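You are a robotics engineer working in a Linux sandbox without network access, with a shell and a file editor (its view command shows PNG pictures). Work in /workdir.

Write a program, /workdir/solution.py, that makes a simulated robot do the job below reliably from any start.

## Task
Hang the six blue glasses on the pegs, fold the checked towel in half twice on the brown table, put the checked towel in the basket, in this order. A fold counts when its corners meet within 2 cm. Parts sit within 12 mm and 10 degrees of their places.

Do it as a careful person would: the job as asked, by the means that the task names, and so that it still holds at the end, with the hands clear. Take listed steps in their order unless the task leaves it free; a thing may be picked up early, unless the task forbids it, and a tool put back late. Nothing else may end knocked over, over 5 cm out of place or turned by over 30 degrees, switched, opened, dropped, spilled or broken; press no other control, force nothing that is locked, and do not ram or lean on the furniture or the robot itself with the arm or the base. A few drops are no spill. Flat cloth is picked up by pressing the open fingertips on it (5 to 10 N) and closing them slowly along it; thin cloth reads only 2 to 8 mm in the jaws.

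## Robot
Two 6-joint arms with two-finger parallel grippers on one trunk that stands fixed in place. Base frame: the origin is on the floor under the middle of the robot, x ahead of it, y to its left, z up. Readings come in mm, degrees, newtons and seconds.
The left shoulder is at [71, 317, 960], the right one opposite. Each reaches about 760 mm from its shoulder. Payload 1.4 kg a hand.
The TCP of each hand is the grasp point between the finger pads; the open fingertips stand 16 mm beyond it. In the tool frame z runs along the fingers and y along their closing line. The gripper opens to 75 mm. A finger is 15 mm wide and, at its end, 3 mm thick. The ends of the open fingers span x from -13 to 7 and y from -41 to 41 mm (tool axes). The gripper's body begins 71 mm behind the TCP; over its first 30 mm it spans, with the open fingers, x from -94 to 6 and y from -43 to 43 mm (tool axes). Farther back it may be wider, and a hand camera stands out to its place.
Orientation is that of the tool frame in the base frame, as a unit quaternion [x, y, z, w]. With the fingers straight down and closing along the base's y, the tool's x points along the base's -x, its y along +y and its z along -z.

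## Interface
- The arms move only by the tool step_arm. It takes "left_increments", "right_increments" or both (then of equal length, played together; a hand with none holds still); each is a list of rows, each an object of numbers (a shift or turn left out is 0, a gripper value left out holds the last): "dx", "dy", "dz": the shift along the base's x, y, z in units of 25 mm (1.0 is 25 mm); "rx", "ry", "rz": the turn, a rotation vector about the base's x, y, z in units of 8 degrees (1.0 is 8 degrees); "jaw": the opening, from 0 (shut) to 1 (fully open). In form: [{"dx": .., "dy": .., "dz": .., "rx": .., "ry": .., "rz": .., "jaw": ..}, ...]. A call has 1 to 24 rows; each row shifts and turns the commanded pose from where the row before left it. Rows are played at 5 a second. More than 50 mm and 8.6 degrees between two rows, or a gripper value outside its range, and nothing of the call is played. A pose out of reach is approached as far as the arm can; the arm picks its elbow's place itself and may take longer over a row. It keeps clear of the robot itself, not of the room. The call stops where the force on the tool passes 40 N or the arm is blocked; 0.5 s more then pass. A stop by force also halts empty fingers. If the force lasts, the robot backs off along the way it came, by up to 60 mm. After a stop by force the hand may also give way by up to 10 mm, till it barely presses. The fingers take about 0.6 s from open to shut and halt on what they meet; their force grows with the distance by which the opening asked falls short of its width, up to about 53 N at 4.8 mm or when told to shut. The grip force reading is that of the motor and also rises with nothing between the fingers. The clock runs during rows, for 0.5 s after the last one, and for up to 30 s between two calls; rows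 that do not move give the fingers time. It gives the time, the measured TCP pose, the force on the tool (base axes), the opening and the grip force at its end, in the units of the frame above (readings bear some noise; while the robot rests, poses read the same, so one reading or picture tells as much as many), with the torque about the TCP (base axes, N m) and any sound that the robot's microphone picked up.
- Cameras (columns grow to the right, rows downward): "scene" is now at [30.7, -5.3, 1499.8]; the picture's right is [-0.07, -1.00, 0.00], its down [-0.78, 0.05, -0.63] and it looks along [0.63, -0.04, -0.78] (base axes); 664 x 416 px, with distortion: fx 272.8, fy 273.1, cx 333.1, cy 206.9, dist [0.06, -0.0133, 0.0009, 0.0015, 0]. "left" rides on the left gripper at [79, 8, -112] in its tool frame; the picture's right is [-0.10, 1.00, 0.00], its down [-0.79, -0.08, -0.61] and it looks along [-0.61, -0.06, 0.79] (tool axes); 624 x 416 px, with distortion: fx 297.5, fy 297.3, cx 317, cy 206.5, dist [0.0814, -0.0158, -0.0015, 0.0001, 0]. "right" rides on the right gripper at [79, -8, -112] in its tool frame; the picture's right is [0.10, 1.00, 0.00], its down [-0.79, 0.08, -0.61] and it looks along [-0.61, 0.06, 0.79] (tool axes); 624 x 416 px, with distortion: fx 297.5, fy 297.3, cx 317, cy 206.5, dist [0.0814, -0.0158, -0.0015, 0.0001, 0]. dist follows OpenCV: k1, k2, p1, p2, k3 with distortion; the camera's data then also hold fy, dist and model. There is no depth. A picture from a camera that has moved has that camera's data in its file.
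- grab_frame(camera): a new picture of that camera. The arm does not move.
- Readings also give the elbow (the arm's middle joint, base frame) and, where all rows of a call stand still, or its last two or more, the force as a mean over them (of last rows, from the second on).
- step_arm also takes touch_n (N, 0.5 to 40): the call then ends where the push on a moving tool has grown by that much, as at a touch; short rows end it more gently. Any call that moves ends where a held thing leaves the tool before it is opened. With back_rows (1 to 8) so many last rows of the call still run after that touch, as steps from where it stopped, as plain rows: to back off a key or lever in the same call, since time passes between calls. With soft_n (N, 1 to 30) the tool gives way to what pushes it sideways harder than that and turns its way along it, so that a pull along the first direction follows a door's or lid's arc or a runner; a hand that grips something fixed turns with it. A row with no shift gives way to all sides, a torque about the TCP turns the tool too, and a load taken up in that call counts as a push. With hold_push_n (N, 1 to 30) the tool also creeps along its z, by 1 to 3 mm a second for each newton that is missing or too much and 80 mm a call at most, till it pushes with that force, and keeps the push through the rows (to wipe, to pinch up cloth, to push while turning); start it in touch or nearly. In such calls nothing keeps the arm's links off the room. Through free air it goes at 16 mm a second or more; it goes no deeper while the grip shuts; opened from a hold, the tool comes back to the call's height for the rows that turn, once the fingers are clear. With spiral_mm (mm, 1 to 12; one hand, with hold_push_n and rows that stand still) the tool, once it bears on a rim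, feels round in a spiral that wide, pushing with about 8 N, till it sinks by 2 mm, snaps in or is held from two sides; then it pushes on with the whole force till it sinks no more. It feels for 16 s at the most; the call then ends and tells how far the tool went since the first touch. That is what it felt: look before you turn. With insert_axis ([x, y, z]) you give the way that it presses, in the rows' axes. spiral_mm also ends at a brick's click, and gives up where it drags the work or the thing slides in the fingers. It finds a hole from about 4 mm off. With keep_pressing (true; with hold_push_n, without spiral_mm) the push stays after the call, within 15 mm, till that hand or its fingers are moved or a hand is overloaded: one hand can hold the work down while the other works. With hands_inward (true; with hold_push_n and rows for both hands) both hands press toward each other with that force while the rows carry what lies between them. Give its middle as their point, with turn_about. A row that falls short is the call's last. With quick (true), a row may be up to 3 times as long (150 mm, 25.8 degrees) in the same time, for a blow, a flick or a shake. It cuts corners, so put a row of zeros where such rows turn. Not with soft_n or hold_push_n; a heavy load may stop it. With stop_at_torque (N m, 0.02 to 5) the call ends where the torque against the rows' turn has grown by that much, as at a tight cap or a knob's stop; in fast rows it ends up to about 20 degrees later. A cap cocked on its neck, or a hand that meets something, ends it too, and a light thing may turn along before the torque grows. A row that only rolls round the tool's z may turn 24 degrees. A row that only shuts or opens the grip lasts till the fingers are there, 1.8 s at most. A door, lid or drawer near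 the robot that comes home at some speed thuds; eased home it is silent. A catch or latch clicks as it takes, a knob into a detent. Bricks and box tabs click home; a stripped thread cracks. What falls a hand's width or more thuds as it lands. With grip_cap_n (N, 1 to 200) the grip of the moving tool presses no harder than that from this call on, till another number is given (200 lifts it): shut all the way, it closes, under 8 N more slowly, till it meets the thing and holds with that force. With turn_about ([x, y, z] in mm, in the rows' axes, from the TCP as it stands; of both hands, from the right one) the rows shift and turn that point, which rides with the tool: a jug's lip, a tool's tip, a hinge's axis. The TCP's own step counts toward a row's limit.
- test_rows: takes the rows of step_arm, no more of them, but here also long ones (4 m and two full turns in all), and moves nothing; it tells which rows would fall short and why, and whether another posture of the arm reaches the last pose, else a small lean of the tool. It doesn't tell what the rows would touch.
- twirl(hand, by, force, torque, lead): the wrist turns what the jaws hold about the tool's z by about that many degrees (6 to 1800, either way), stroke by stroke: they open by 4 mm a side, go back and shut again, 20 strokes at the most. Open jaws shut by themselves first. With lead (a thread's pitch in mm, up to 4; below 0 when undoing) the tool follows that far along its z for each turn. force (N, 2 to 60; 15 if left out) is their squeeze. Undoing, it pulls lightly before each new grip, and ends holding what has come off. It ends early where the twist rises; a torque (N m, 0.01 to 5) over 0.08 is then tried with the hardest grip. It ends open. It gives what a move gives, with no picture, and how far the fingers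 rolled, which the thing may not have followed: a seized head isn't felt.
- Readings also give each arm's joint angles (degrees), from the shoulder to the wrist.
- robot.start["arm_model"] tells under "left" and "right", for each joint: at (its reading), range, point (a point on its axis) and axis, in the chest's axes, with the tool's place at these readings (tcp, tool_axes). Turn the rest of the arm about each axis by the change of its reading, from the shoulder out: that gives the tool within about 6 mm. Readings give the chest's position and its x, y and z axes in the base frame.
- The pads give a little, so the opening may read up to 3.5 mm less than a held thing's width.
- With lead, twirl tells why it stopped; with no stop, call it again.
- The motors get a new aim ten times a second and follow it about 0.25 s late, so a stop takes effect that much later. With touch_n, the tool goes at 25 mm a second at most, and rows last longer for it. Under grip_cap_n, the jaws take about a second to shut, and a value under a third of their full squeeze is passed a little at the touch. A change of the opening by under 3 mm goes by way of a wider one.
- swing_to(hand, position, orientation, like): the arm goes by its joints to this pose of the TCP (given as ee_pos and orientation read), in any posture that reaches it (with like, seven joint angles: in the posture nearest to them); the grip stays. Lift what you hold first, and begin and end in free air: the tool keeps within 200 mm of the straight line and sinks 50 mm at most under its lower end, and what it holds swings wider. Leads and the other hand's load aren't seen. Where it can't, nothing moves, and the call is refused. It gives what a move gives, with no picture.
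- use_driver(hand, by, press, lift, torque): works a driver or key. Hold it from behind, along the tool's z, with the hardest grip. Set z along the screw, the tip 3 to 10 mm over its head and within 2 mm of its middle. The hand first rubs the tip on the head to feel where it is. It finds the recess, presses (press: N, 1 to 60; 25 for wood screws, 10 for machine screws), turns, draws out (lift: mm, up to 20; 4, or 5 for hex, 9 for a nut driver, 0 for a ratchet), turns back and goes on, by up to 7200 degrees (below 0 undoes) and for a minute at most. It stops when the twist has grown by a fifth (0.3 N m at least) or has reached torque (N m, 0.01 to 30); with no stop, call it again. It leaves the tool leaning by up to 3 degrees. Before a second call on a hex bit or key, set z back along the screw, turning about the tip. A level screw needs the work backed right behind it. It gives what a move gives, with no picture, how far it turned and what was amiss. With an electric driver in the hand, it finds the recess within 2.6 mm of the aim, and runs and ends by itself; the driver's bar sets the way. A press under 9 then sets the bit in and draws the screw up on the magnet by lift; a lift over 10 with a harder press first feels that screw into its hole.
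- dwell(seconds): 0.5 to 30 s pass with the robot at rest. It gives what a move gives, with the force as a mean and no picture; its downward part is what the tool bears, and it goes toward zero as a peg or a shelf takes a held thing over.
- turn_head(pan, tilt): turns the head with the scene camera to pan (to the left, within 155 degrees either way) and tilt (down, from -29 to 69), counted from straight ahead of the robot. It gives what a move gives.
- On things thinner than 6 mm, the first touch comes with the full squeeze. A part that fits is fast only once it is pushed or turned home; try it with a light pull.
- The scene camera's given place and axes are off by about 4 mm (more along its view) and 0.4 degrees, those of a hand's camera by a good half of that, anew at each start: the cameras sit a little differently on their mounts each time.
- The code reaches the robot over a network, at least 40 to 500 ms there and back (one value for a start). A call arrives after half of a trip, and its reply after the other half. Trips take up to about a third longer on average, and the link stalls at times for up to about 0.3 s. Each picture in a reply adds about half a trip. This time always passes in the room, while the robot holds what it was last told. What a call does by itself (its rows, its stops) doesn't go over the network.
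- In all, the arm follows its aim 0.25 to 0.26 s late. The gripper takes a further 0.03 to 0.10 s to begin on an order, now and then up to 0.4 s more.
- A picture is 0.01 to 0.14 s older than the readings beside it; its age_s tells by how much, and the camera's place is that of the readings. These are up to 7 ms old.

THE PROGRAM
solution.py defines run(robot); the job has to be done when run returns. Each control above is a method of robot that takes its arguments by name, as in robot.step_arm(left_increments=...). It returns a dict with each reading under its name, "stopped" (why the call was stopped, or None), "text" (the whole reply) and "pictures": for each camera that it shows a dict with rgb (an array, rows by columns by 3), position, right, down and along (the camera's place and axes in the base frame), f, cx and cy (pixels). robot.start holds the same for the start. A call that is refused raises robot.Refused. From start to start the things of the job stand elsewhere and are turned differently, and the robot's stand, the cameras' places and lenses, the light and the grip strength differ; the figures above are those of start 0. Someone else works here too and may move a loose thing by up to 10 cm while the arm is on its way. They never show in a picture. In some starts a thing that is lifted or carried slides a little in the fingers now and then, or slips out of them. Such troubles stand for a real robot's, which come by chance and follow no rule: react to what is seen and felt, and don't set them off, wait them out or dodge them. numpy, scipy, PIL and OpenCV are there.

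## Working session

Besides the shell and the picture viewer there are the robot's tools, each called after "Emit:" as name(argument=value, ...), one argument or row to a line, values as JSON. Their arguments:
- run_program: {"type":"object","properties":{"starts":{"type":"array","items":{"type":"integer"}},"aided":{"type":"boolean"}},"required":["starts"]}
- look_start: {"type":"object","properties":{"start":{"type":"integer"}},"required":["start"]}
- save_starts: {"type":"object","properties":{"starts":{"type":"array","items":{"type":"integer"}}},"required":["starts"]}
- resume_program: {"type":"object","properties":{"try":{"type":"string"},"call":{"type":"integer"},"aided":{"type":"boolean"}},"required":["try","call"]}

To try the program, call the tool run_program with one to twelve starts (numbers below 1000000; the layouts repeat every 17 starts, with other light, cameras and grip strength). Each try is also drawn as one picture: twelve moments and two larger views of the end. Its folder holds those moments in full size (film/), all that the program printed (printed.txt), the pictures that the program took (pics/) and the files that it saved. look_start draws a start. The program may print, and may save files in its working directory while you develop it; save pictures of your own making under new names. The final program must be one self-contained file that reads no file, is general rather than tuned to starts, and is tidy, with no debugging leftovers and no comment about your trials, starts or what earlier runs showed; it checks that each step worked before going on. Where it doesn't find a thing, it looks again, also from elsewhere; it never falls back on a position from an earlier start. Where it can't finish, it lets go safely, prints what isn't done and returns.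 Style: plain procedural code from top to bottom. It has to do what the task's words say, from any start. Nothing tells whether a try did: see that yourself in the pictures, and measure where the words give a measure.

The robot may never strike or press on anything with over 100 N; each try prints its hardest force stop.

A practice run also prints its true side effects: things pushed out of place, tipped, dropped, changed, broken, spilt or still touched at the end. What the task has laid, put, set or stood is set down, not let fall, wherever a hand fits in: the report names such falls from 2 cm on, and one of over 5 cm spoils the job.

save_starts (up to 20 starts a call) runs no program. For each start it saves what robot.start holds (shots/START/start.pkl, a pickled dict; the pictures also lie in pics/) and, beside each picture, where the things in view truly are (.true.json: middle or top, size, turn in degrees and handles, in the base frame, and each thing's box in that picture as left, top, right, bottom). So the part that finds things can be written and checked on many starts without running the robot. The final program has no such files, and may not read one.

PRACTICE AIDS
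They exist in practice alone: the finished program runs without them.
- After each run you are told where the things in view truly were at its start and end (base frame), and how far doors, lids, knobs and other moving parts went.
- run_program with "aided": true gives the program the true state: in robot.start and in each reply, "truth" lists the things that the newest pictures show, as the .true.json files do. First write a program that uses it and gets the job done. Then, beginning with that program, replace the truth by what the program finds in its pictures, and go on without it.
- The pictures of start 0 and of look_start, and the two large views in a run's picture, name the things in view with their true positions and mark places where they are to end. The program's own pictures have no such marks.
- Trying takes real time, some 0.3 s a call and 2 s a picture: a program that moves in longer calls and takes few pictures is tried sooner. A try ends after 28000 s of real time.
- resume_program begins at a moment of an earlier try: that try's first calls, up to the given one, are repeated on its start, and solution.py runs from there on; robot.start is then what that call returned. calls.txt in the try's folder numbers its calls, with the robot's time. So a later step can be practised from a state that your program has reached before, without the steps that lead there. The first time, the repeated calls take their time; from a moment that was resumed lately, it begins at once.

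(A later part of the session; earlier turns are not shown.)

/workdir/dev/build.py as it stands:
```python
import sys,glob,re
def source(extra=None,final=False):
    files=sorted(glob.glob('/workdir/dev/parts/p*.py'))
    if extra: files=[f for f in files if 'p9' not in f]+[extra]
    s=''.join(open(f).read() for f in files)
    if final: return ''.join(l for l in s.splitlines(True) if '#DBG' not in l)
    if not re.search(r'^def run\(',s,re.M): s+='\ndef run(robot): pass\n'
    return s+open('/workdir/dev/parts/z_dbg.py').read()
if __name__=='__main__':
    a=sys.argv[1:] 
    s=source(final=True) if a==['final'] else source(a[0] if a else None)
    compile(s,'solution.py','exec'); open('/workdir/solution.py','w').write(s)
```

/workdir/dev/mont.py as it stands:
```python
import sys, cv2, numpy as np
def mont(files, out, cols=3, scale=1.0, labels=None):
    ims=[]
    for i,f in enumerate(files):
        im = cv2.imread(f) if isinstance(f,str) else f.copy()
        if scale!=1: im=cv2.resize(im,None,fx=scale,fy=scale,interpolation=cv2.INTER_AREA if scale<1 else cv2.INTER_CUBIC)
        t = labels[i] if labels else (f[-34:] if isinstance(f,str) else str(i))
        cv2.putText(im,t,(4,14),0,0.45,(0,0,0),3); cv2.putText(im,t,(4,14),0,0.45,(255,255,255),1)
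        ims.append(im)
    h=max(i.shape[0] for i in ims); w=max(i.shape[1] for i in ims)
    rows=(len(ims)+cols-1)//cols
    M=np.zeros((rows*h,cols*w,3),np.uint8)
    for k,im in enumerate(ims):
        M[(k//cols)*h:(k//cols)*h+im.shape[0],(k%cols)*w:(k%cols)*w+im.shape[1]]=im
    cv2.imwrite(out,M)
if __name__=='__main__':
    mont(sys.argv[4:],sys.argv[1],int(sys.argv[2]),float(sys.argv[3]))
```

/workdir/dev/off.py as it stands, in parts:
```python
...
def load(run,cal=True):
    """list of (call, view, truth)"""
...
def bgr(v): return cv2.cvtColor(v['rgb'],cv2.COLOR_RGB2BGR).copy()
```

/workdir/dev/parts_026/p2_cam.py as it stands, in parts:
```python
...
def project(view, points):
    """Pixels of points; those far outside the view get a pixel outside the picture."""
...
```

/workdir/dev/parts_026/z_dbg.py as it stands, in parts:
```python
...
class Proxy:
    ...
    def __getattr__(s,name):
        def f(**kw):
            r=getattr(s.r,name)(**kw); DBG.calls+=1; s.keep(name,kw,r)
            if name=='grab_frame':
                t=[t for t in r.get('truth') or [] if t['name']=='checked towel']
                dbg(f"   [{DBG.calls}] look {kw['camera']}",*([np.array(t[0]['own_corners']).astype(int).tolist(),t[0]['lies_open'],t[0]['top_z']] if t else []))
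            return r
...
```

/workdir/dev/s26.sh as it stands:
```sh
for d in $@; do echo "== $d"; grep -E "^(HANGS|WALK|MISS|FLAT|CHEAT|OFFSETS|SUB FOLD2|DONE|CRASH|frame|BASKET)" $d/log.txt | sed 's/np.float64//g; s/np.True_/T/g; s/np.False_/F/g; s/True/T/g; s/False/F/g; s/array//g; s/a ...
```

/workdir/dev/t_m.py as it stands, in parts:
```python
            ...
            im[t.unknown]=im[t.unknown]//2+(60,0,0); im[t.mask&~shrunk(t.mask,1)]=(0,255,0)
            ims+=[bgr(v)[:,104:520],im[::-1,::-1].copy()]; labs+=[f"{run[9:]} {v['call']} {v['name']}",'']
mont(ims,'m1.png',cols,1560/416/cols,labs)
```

View /workdir/dev/m1.png

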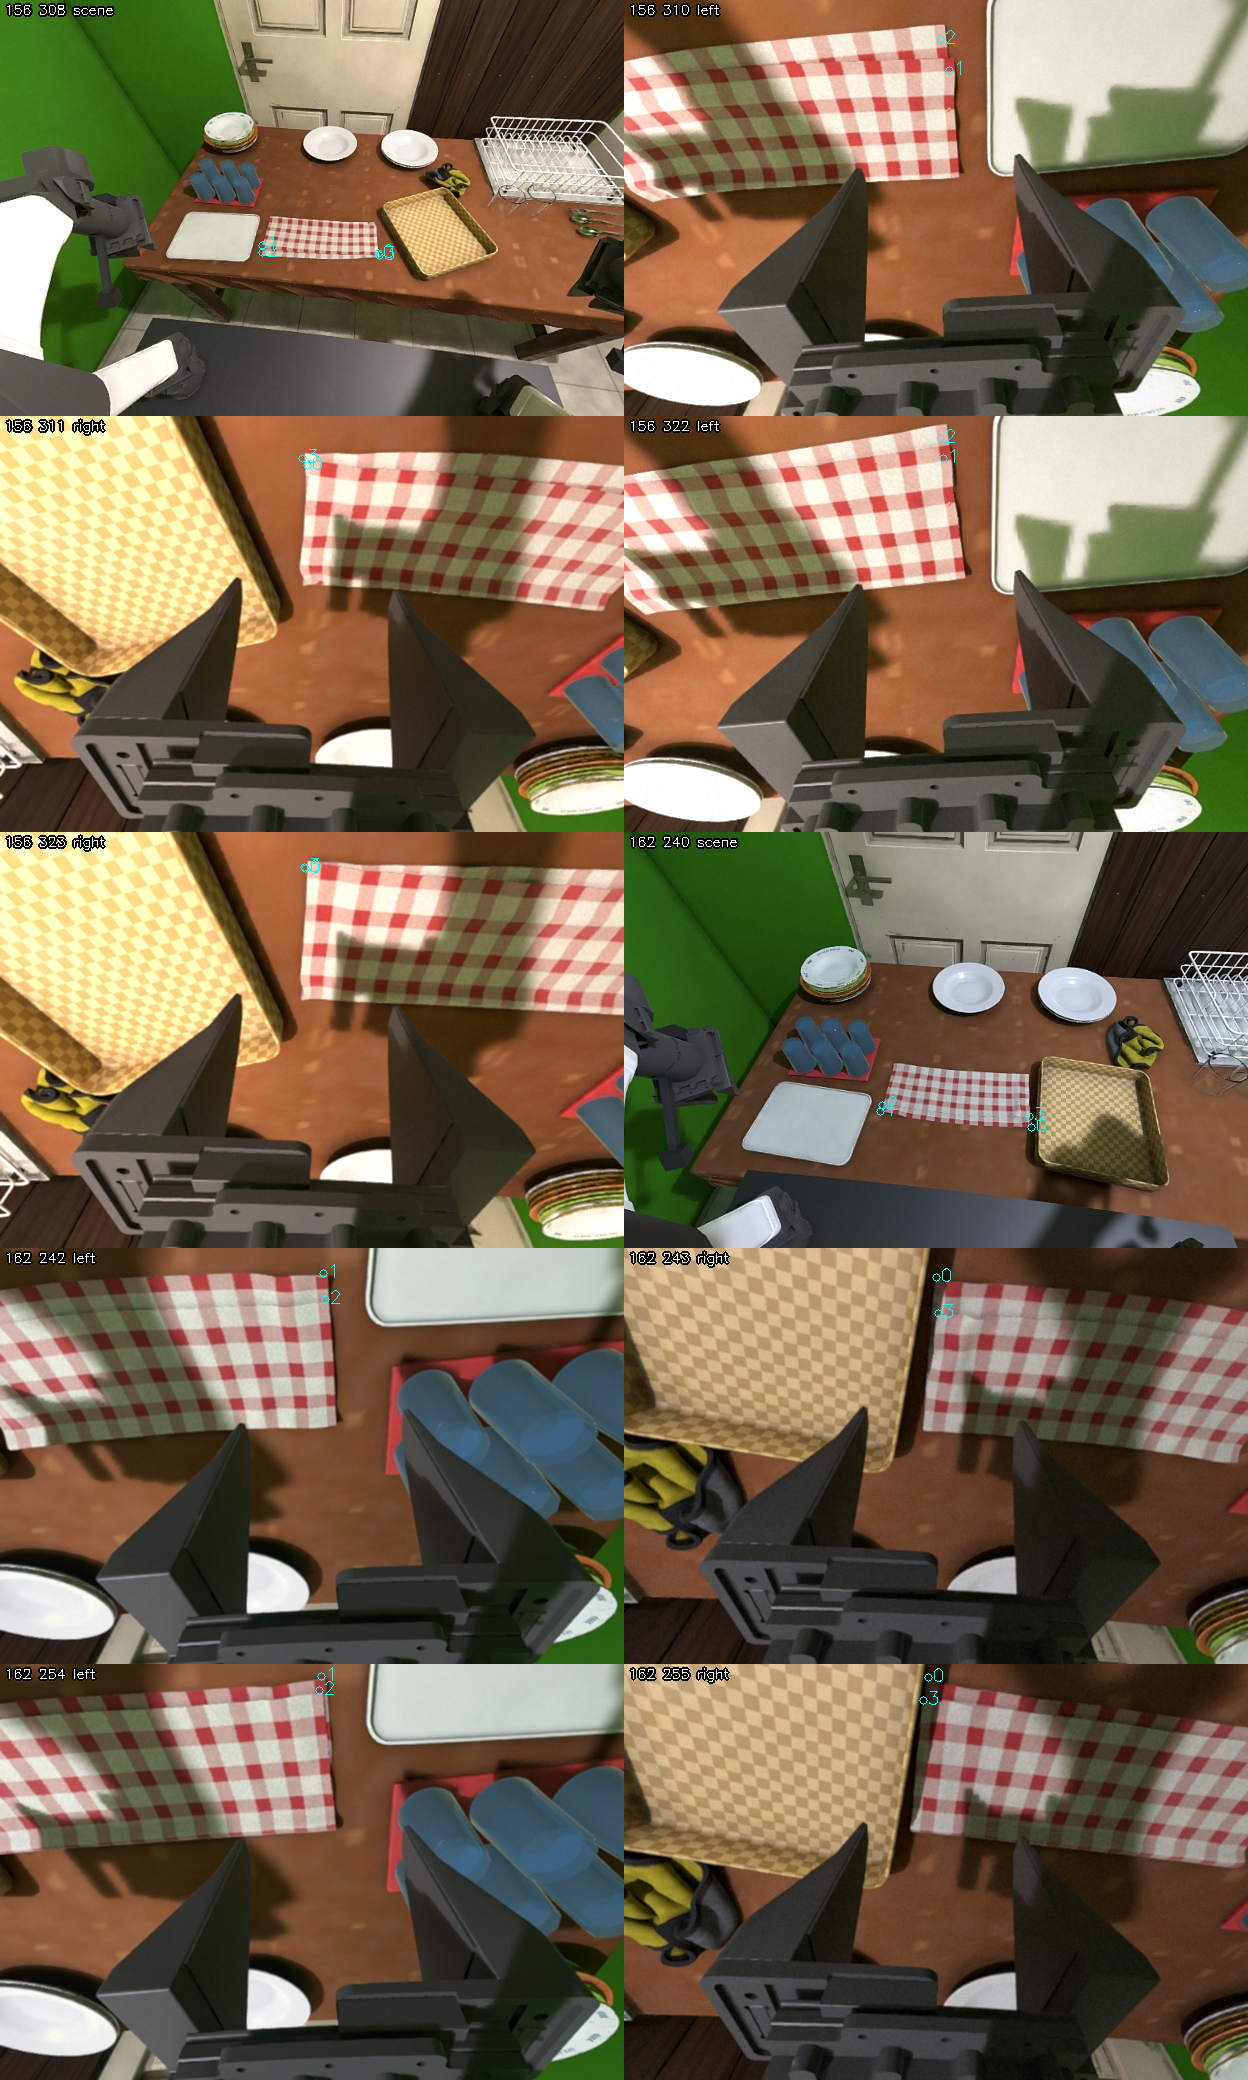

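```bash
cd /workdir/dev; cat > t_w.py <<'E'
import sys
from off import *
# t_w.py cols zoom run:calls -> crops round the true corners nearest to the camera
ims=[];labs=[]; cols=int(sys.argv[1]); half=int(sys.argv[2])
for a in sys.argv[3:]:
    run,c=a.split(':'); want=set()
    for x in c.split(','):
        lo,hi=(x.split('-')*2)[:2] if '-' in x else (x,x); want|=set(range(int(lo),int(hi)+1))
    for v in load(run):
        if v['call'] in want and v['name']!='scene':
            t=v['truth'].get('checked towel'); C=np.array(t['own_corners']); d=np.linalg.norm(C-v['place'],axis=1); near=C[d<d.min()+60]
            m=project(v,near.mean(0)); m=np.clip(m+(0,half*0.45),half,(624-half,416-half)).astype(int); k=390/(2*half)
            im=cv2.resize(bgr(v)[m[1]-half:m[1]+half,m[0]-half:m[0]+half],(390,390),interpolation=cv2.INTER_CUBIC)
            for i,c in enumerate(C):
                p=((project(v,c)-m+half)*k).astype(int); cv2.circle(im,tuple(p.tolist()),3,(255,255,0)); cv2.putText(im,f'{i}:{c[2]-750:.0f}',tuple((p+4).tolist()),0,.4,(255,0,0))
            ims.append(im); labs.append(f"{run[9:]} {v['call']} {v['name']}")
mont(ims,'m1.png',cols,1,labs)
E
python3 t_w.py 5 130 026_start161:291,299,302,308,310 026_start162:263,272,275,280,282 026_start156:331,340,343,349,351
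```

```text
(no output)
```

View /workdir/dev/m1.png

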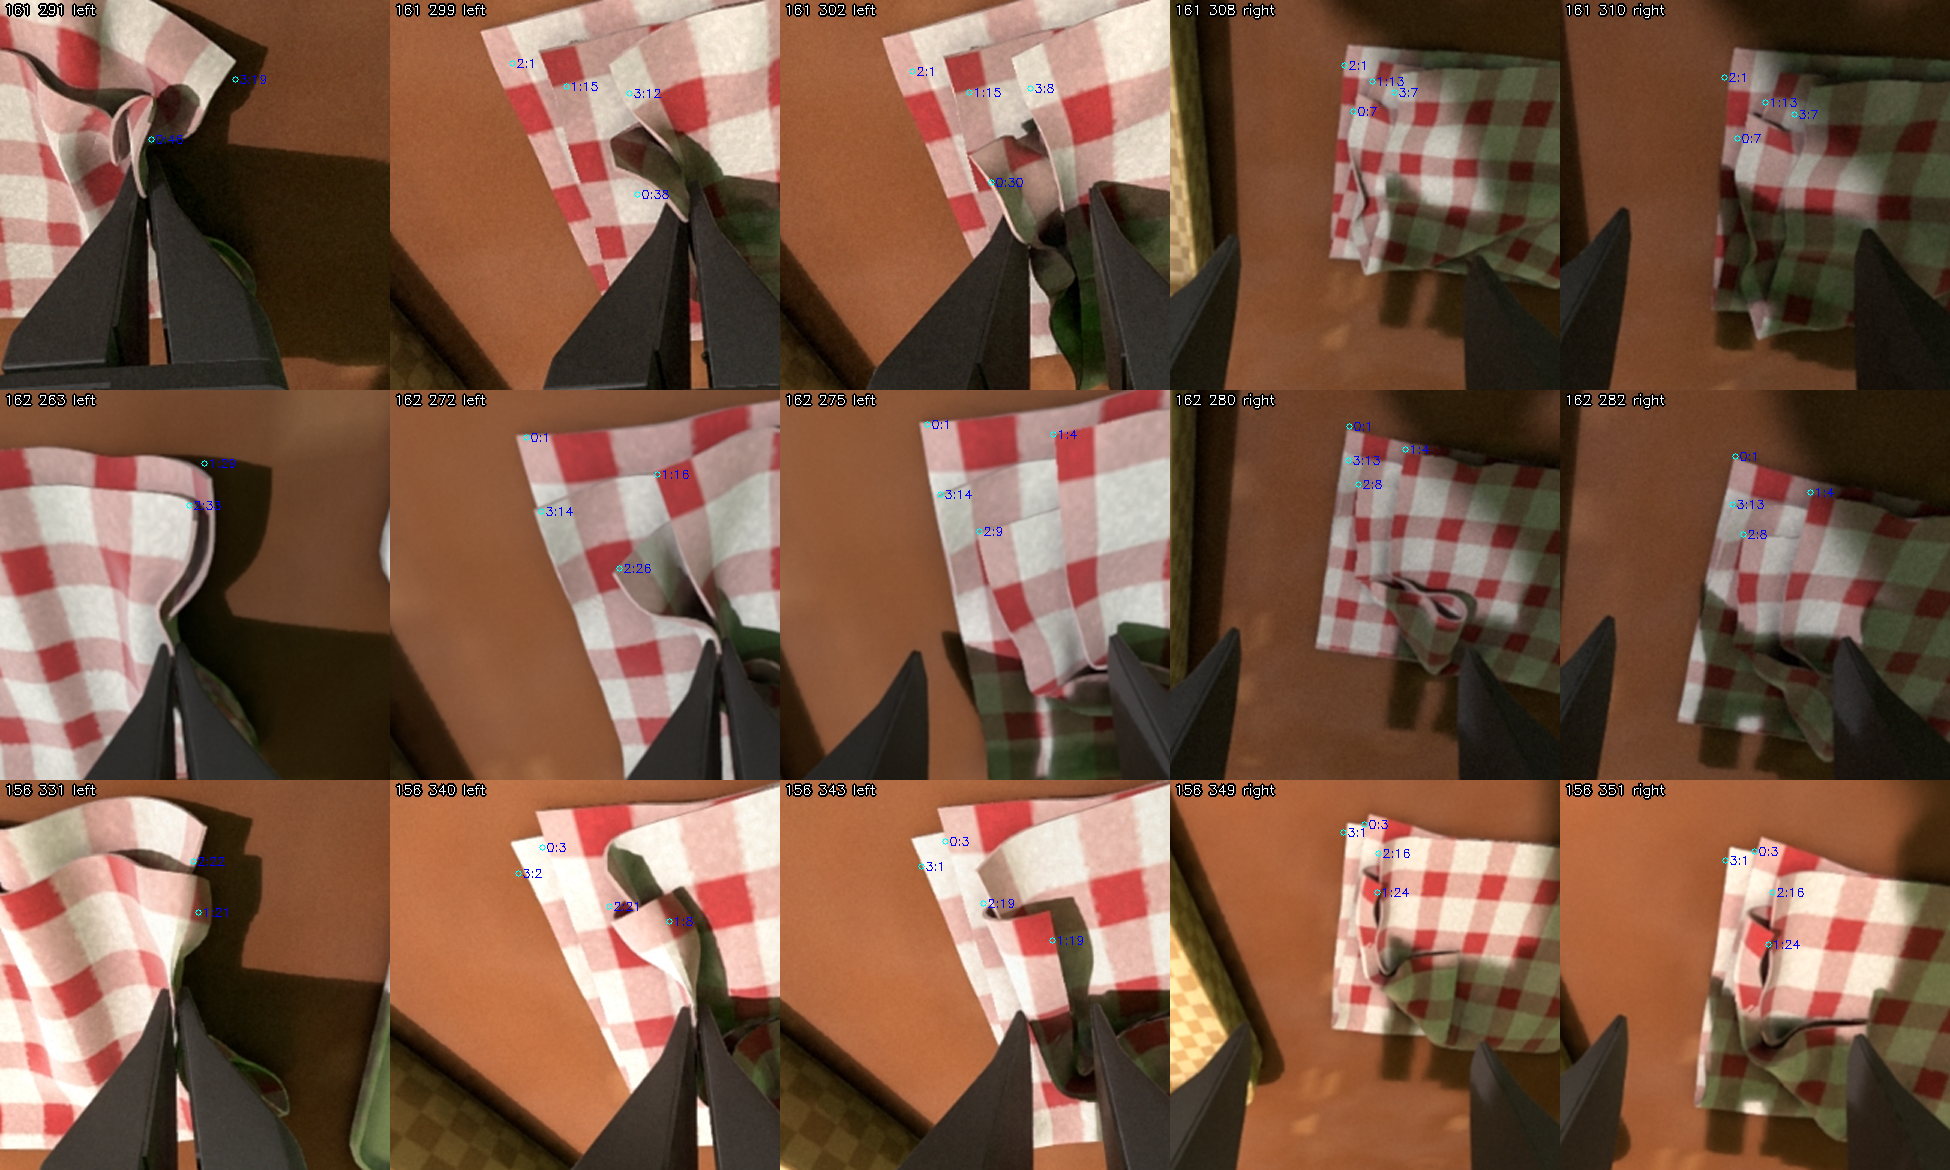

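```bash
cd /workdir/runs; for s in 150 151 155 157; do echo == $s; grep -E "^(SUB|VARIANT (inset|rel|strip|lay|basket|pad)|pull|PINCH|scoop|basket )|look (left|right)" 026_start$s/log.txt | awk '/^VARIANT inset/{f=1} f' | sed 's/np.float64//g; s/array//g; s/\([0-9]\)\.[0-9]*/\1/g; s/\(look [a-z]*\).*/\1/' | tr -d "'{}()" | sed 's/left/L/g; s/right/R/g; s/  */ /g; s/VARIANT //' | awk '/SUB (pulled|L|swept)/{next} {printf "%s%s", $0, (/SUB|scoop /?"\n":"; "); n++} n>27{exit}' | cut -c1-200; echo; done; grep -B1 "basket is not" 026*/log.txt | cut -c1-150; cd ../dev; ls e*.py; grep -l "two\|both plies" e*.py
```

```text
== 150
inset 35; release 12; strip roll 4; scoop L az -5 tilt 0 L: [[21, 3], [18, -3]]
PINCH L: 2; SUB scooped [[19, 373, 4], [32, 39, 45], [36, 24, 30], [4, 370, 1]] spread 349 top 795
 [300] look L; pull 68 gap 50;  [303] look R; lay 60, 40; SUB down [[-16, -43, 6], [0, -4, 40], [8, 8, 26], [-26, -44, 1]] spread 63 top 790
 [309] look L; SUB opened [[-16, -44, 5], [-4, -39, 29], [8, -20, 21], [-26, -44, 1]] spread 41 top 790
 [312] look L; SUB FOLD2 [[19, 1, 4], [25, -3, 8], [36, 14, 19], [8, 0, 1]] spread 31 top 791
basket [ 417 -385 -5] 0;  [318] look R;  [320] look R; basket spine;  [322] look R; pad roll 7; scoop R az -2 tilt 5 R: []
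PINCH R: 2; SUB scooped [[10, 196, 4], [14, 190, 7], [23, 168, 19], [-2, 193, 1]] spread 35 top 790
 [330] look R; SUB lifted [[-4, 93, 15], [13, 125, 23], [25, 130, 41], [14, 51, 11]] spread 81 top 950
basket [ 420 -390 -6] 0; basket [ 418 -385 -5] 0; 

== 151
inset 35; release 20; strip roll 2; scoop L az 2 tilt 0 L: [[7, 5], [22, 2]]
PINCH L: 8; SUB scooped [[36, 36, 43], [14, 368, 3], [18, 377, 5], [13, 26, 20]] spread 351 top 793
 [475] look L; pull 65 gap 29;  [478] look R; lay 22, 40; SUB down [[1, 4, 44], [-28, -14, 2], [9, -53, 5], [-44, 183, 6]] spread 242 top 795
 [484] look L; SUB opened [[4, -12, 31], [-28, -14, 1], [9, -53, 5], [-44, 184, 7]] spread 243 top 793
 [487] look L; SUB FOLD2 [[29, 13, 25], [6, 30, 2], [45, -9, 5], [-16, 228, 7]] spread 243 top 793
basket [ 521 -349 -18] 0; 

== 155
inset 35; release 20; strip roll 4; scoop L az 3 tilt 0 L: [[7, 1], [23, 9]]
PINCH L: 2; SUB scooped [[8, 368, 5], [33, 34, 39], [15, 31, 31], [9, 364, 13]] spread 338 top 789
 [409] look L; pull 80 gap 62;  [412] look R; lay 60, 0; SUB down [[-16, -39, 6], [4, 2, 41], [-8, 8, 34], [-15, -39, 13]] spread 48 top 791
 [417] look L; SUB opened [[-16, -39, 6], [5, -26, 35], [-17, -14, 29], [-15, -39, 13]] spread 25 top 790
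 [420] look L; SUB FOLD2 [[18, 4, 6], [36, 11, 29], [11, 24, 21], [19, 4, 13]] spread 27 top 792
basket [ 451 -395 7] 0;  [425] look R;  [427] look R; basket spine;  [429] look R; pad roll 5; scoop R az -7 tilt 0 R: []
PINCH R: 6; SUB scooped [[10, 200, 4], [27, 192, 27], [2, 177, 14], [10, 201, 12]] spread 31 top 793
 [436] look R; SUB lifted [[50, 130, 3], [88, 115, 9], [66, 120, 28], [47, 133, 9]] spread 43 top 961
basket [ 462 -399 3] 0; basket [ 451 -394 7] 0; 

== 157
inset 62; release 20; strip roll 4; scoop L az -3 tilt 0 L: [[21, 3], [29, 2]]
PINCH L: 2; SUB scooped [[17, 358, 7], [45, 8, 28], [4, 370, 1], [31, 4, 21]] spread 366 top 786
 [338] look L; pull 124 gap 16;  [341] look R; lay 22, 40; SUB down [[-33, -37, 10], [-32, -4, 16], [-43, -51, 1], [-32, -13, 7]] spread 48 top 793
 [347] look L; SUB opened [[-34, -37, 10], [-20, -50, 8], [-44, -51, 1], [-31, -14, 6]] spread 39 top 787
 [350] look L; SUB FOLD2 [[28, 8, 11], [42, -5, 9], [18, -7, 1], [30, 31, 6]] spread 39 top 787
basket [ 427 -404 1] 0;  [356] look R;  [358] look R; basket [ 427 -404 0] 0;  [370] look L;  [371] look R; PINCH L: 4, R: 0; basket [ 427 -404 1] 0;  [383] look L;  [384] look R; PINCH L: 4, R: 3;  [

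026_start150/log.txt-basket [ 420.2 -390.7   -6.8] 0.38
026_start150/log.txt:MISS the basket is not to be seen
--
026_start155/log.txt-basket [ 462.6 -399.2    3.1] 0.13
026_start155/log.txt:MISS the basket is not to be seen
--
026_start156/log.txt-basket [ 713.6 -260.7  -27.8] 0.01
026_start156/log.txt:MISS the basket is not to be seen
e1.py
e10.py
e11.py
e12.py
e12full.py
e13.py
e14.py
e15.py
e16.py
e2.py
e3.py
e4.py
e4_.py
e5.py
e6.py
e7.py
e8.py
e9.py
e_lib.py
efull.py
e10.py
e12.py
e12full.py
e8.py
e9.py
e_lib.py
efull.py
```

```bash
cd /workdir/dev; ls; wc -l parts/*; cat build.py
```

```text
an1.py
an2.py
base.py
build.py
cl.py
col.py
col2.py
data1.pkl
e1.py
e10.py
e11.py
e12.py
e12full.py
e13.py
e14.py
e15.py
e16.py
e2.py
e3.py
e4.py
e4_.py
e5.py
e6.py
e7.py
e8.py
e9.py
e_lib.py
efull.py
f10.png
f3.png
f4.png
f5.png
fit1.pkl
fit1.py
fit2.py
fit3.py
fit4.py
fit5.py
gr.py
hem.pkl
lay.pkl
m1.png
m2.png
mkdata.py
mont.py
off.py
offl.py
old_p5.txt
ov.py
parts
parts_013
parts_014
parts_023
parts_025
parts_026
pol.py
poses.pkl
reach.py
s26.sh
show.py
show2.py
show3.py
show4.py
show5.py
show6.py
show7.py
sil.py
simbot.py
sum.sh
t_bal.py
t_bas.py
t_c.py
t_cal.py
t_cal2.py
t_cal3.py
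t_cl.py
t_crumple.py
t_d2.py
t_d3.py
t_d4.py
t_d5.py
t_d6.py
t_dry.py
t_e10.py
t_e7.py
t_e8.py
t_e9.py
t_ear.py
t_f.py
t_flap.py
t_gl.py
t_hang.py
t_hem.py
t_hem2.py
t_inf.py
t_lane.py
t_lane2.py
t_lane3.py
t_lay.py
t_lay2.py
t_lay3.py
t_lim.py
t_m.py
t_miss.py
t_off0.py
t_off1.py
t_off2.py
t_off3.py
t_off4.py
t_off5.py
t_off6.py
t_pat.py
t_play.py
t_play2.py
t_pol.py
t_r.py
t_r1.py
t_reach.py
t_reg.py
t_sp.py
t_stat.py
t_top.py
t_tray.py
t_tw.py
t_two.py
t_v.py
t_w.py
t_x.py
t_x1.py
t_x2.py
t_y.py
t_z.py
   355 parts/p1_arm.py
   308 parts/p2_cam.py
   322 parts/p3_glass.py
   225 parts/p4_towel_see.py
   527 parts/p5_towel_hold.py
   180 parts/p6_fold.py
    46 parts/p7_basket.py
    47 parts/p9_run.py
   125 parts/z_dbg.py
  2135 total
import sys,glob,re
def source(extra=None,final=False):
    files=sorted(glob.glob('/workdir/dev/parts/p*.py'))
    if extra: files=[f for f in files if 'p9' not in f]+[extra]
    s=''.join(open(f).read() for f in files)
    if final: return ''.join(l for l in s.splitlines(True) if '#DBG' not in l)
    if not re.search(r'^def run\(',s,re.M): s+='\ndef run(robot): pass\n'
    return s+open('/workdir/dev/parts/z_dbg.py').read()
if __name__=='__main__':
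    a=sys.argv[1:] 
    s=source(final=True) if a==['final'] else source(a[0] if a else None)
    compile(s,'solution.py','exec'); open('/workdir/solution.py','w').write(s)
```

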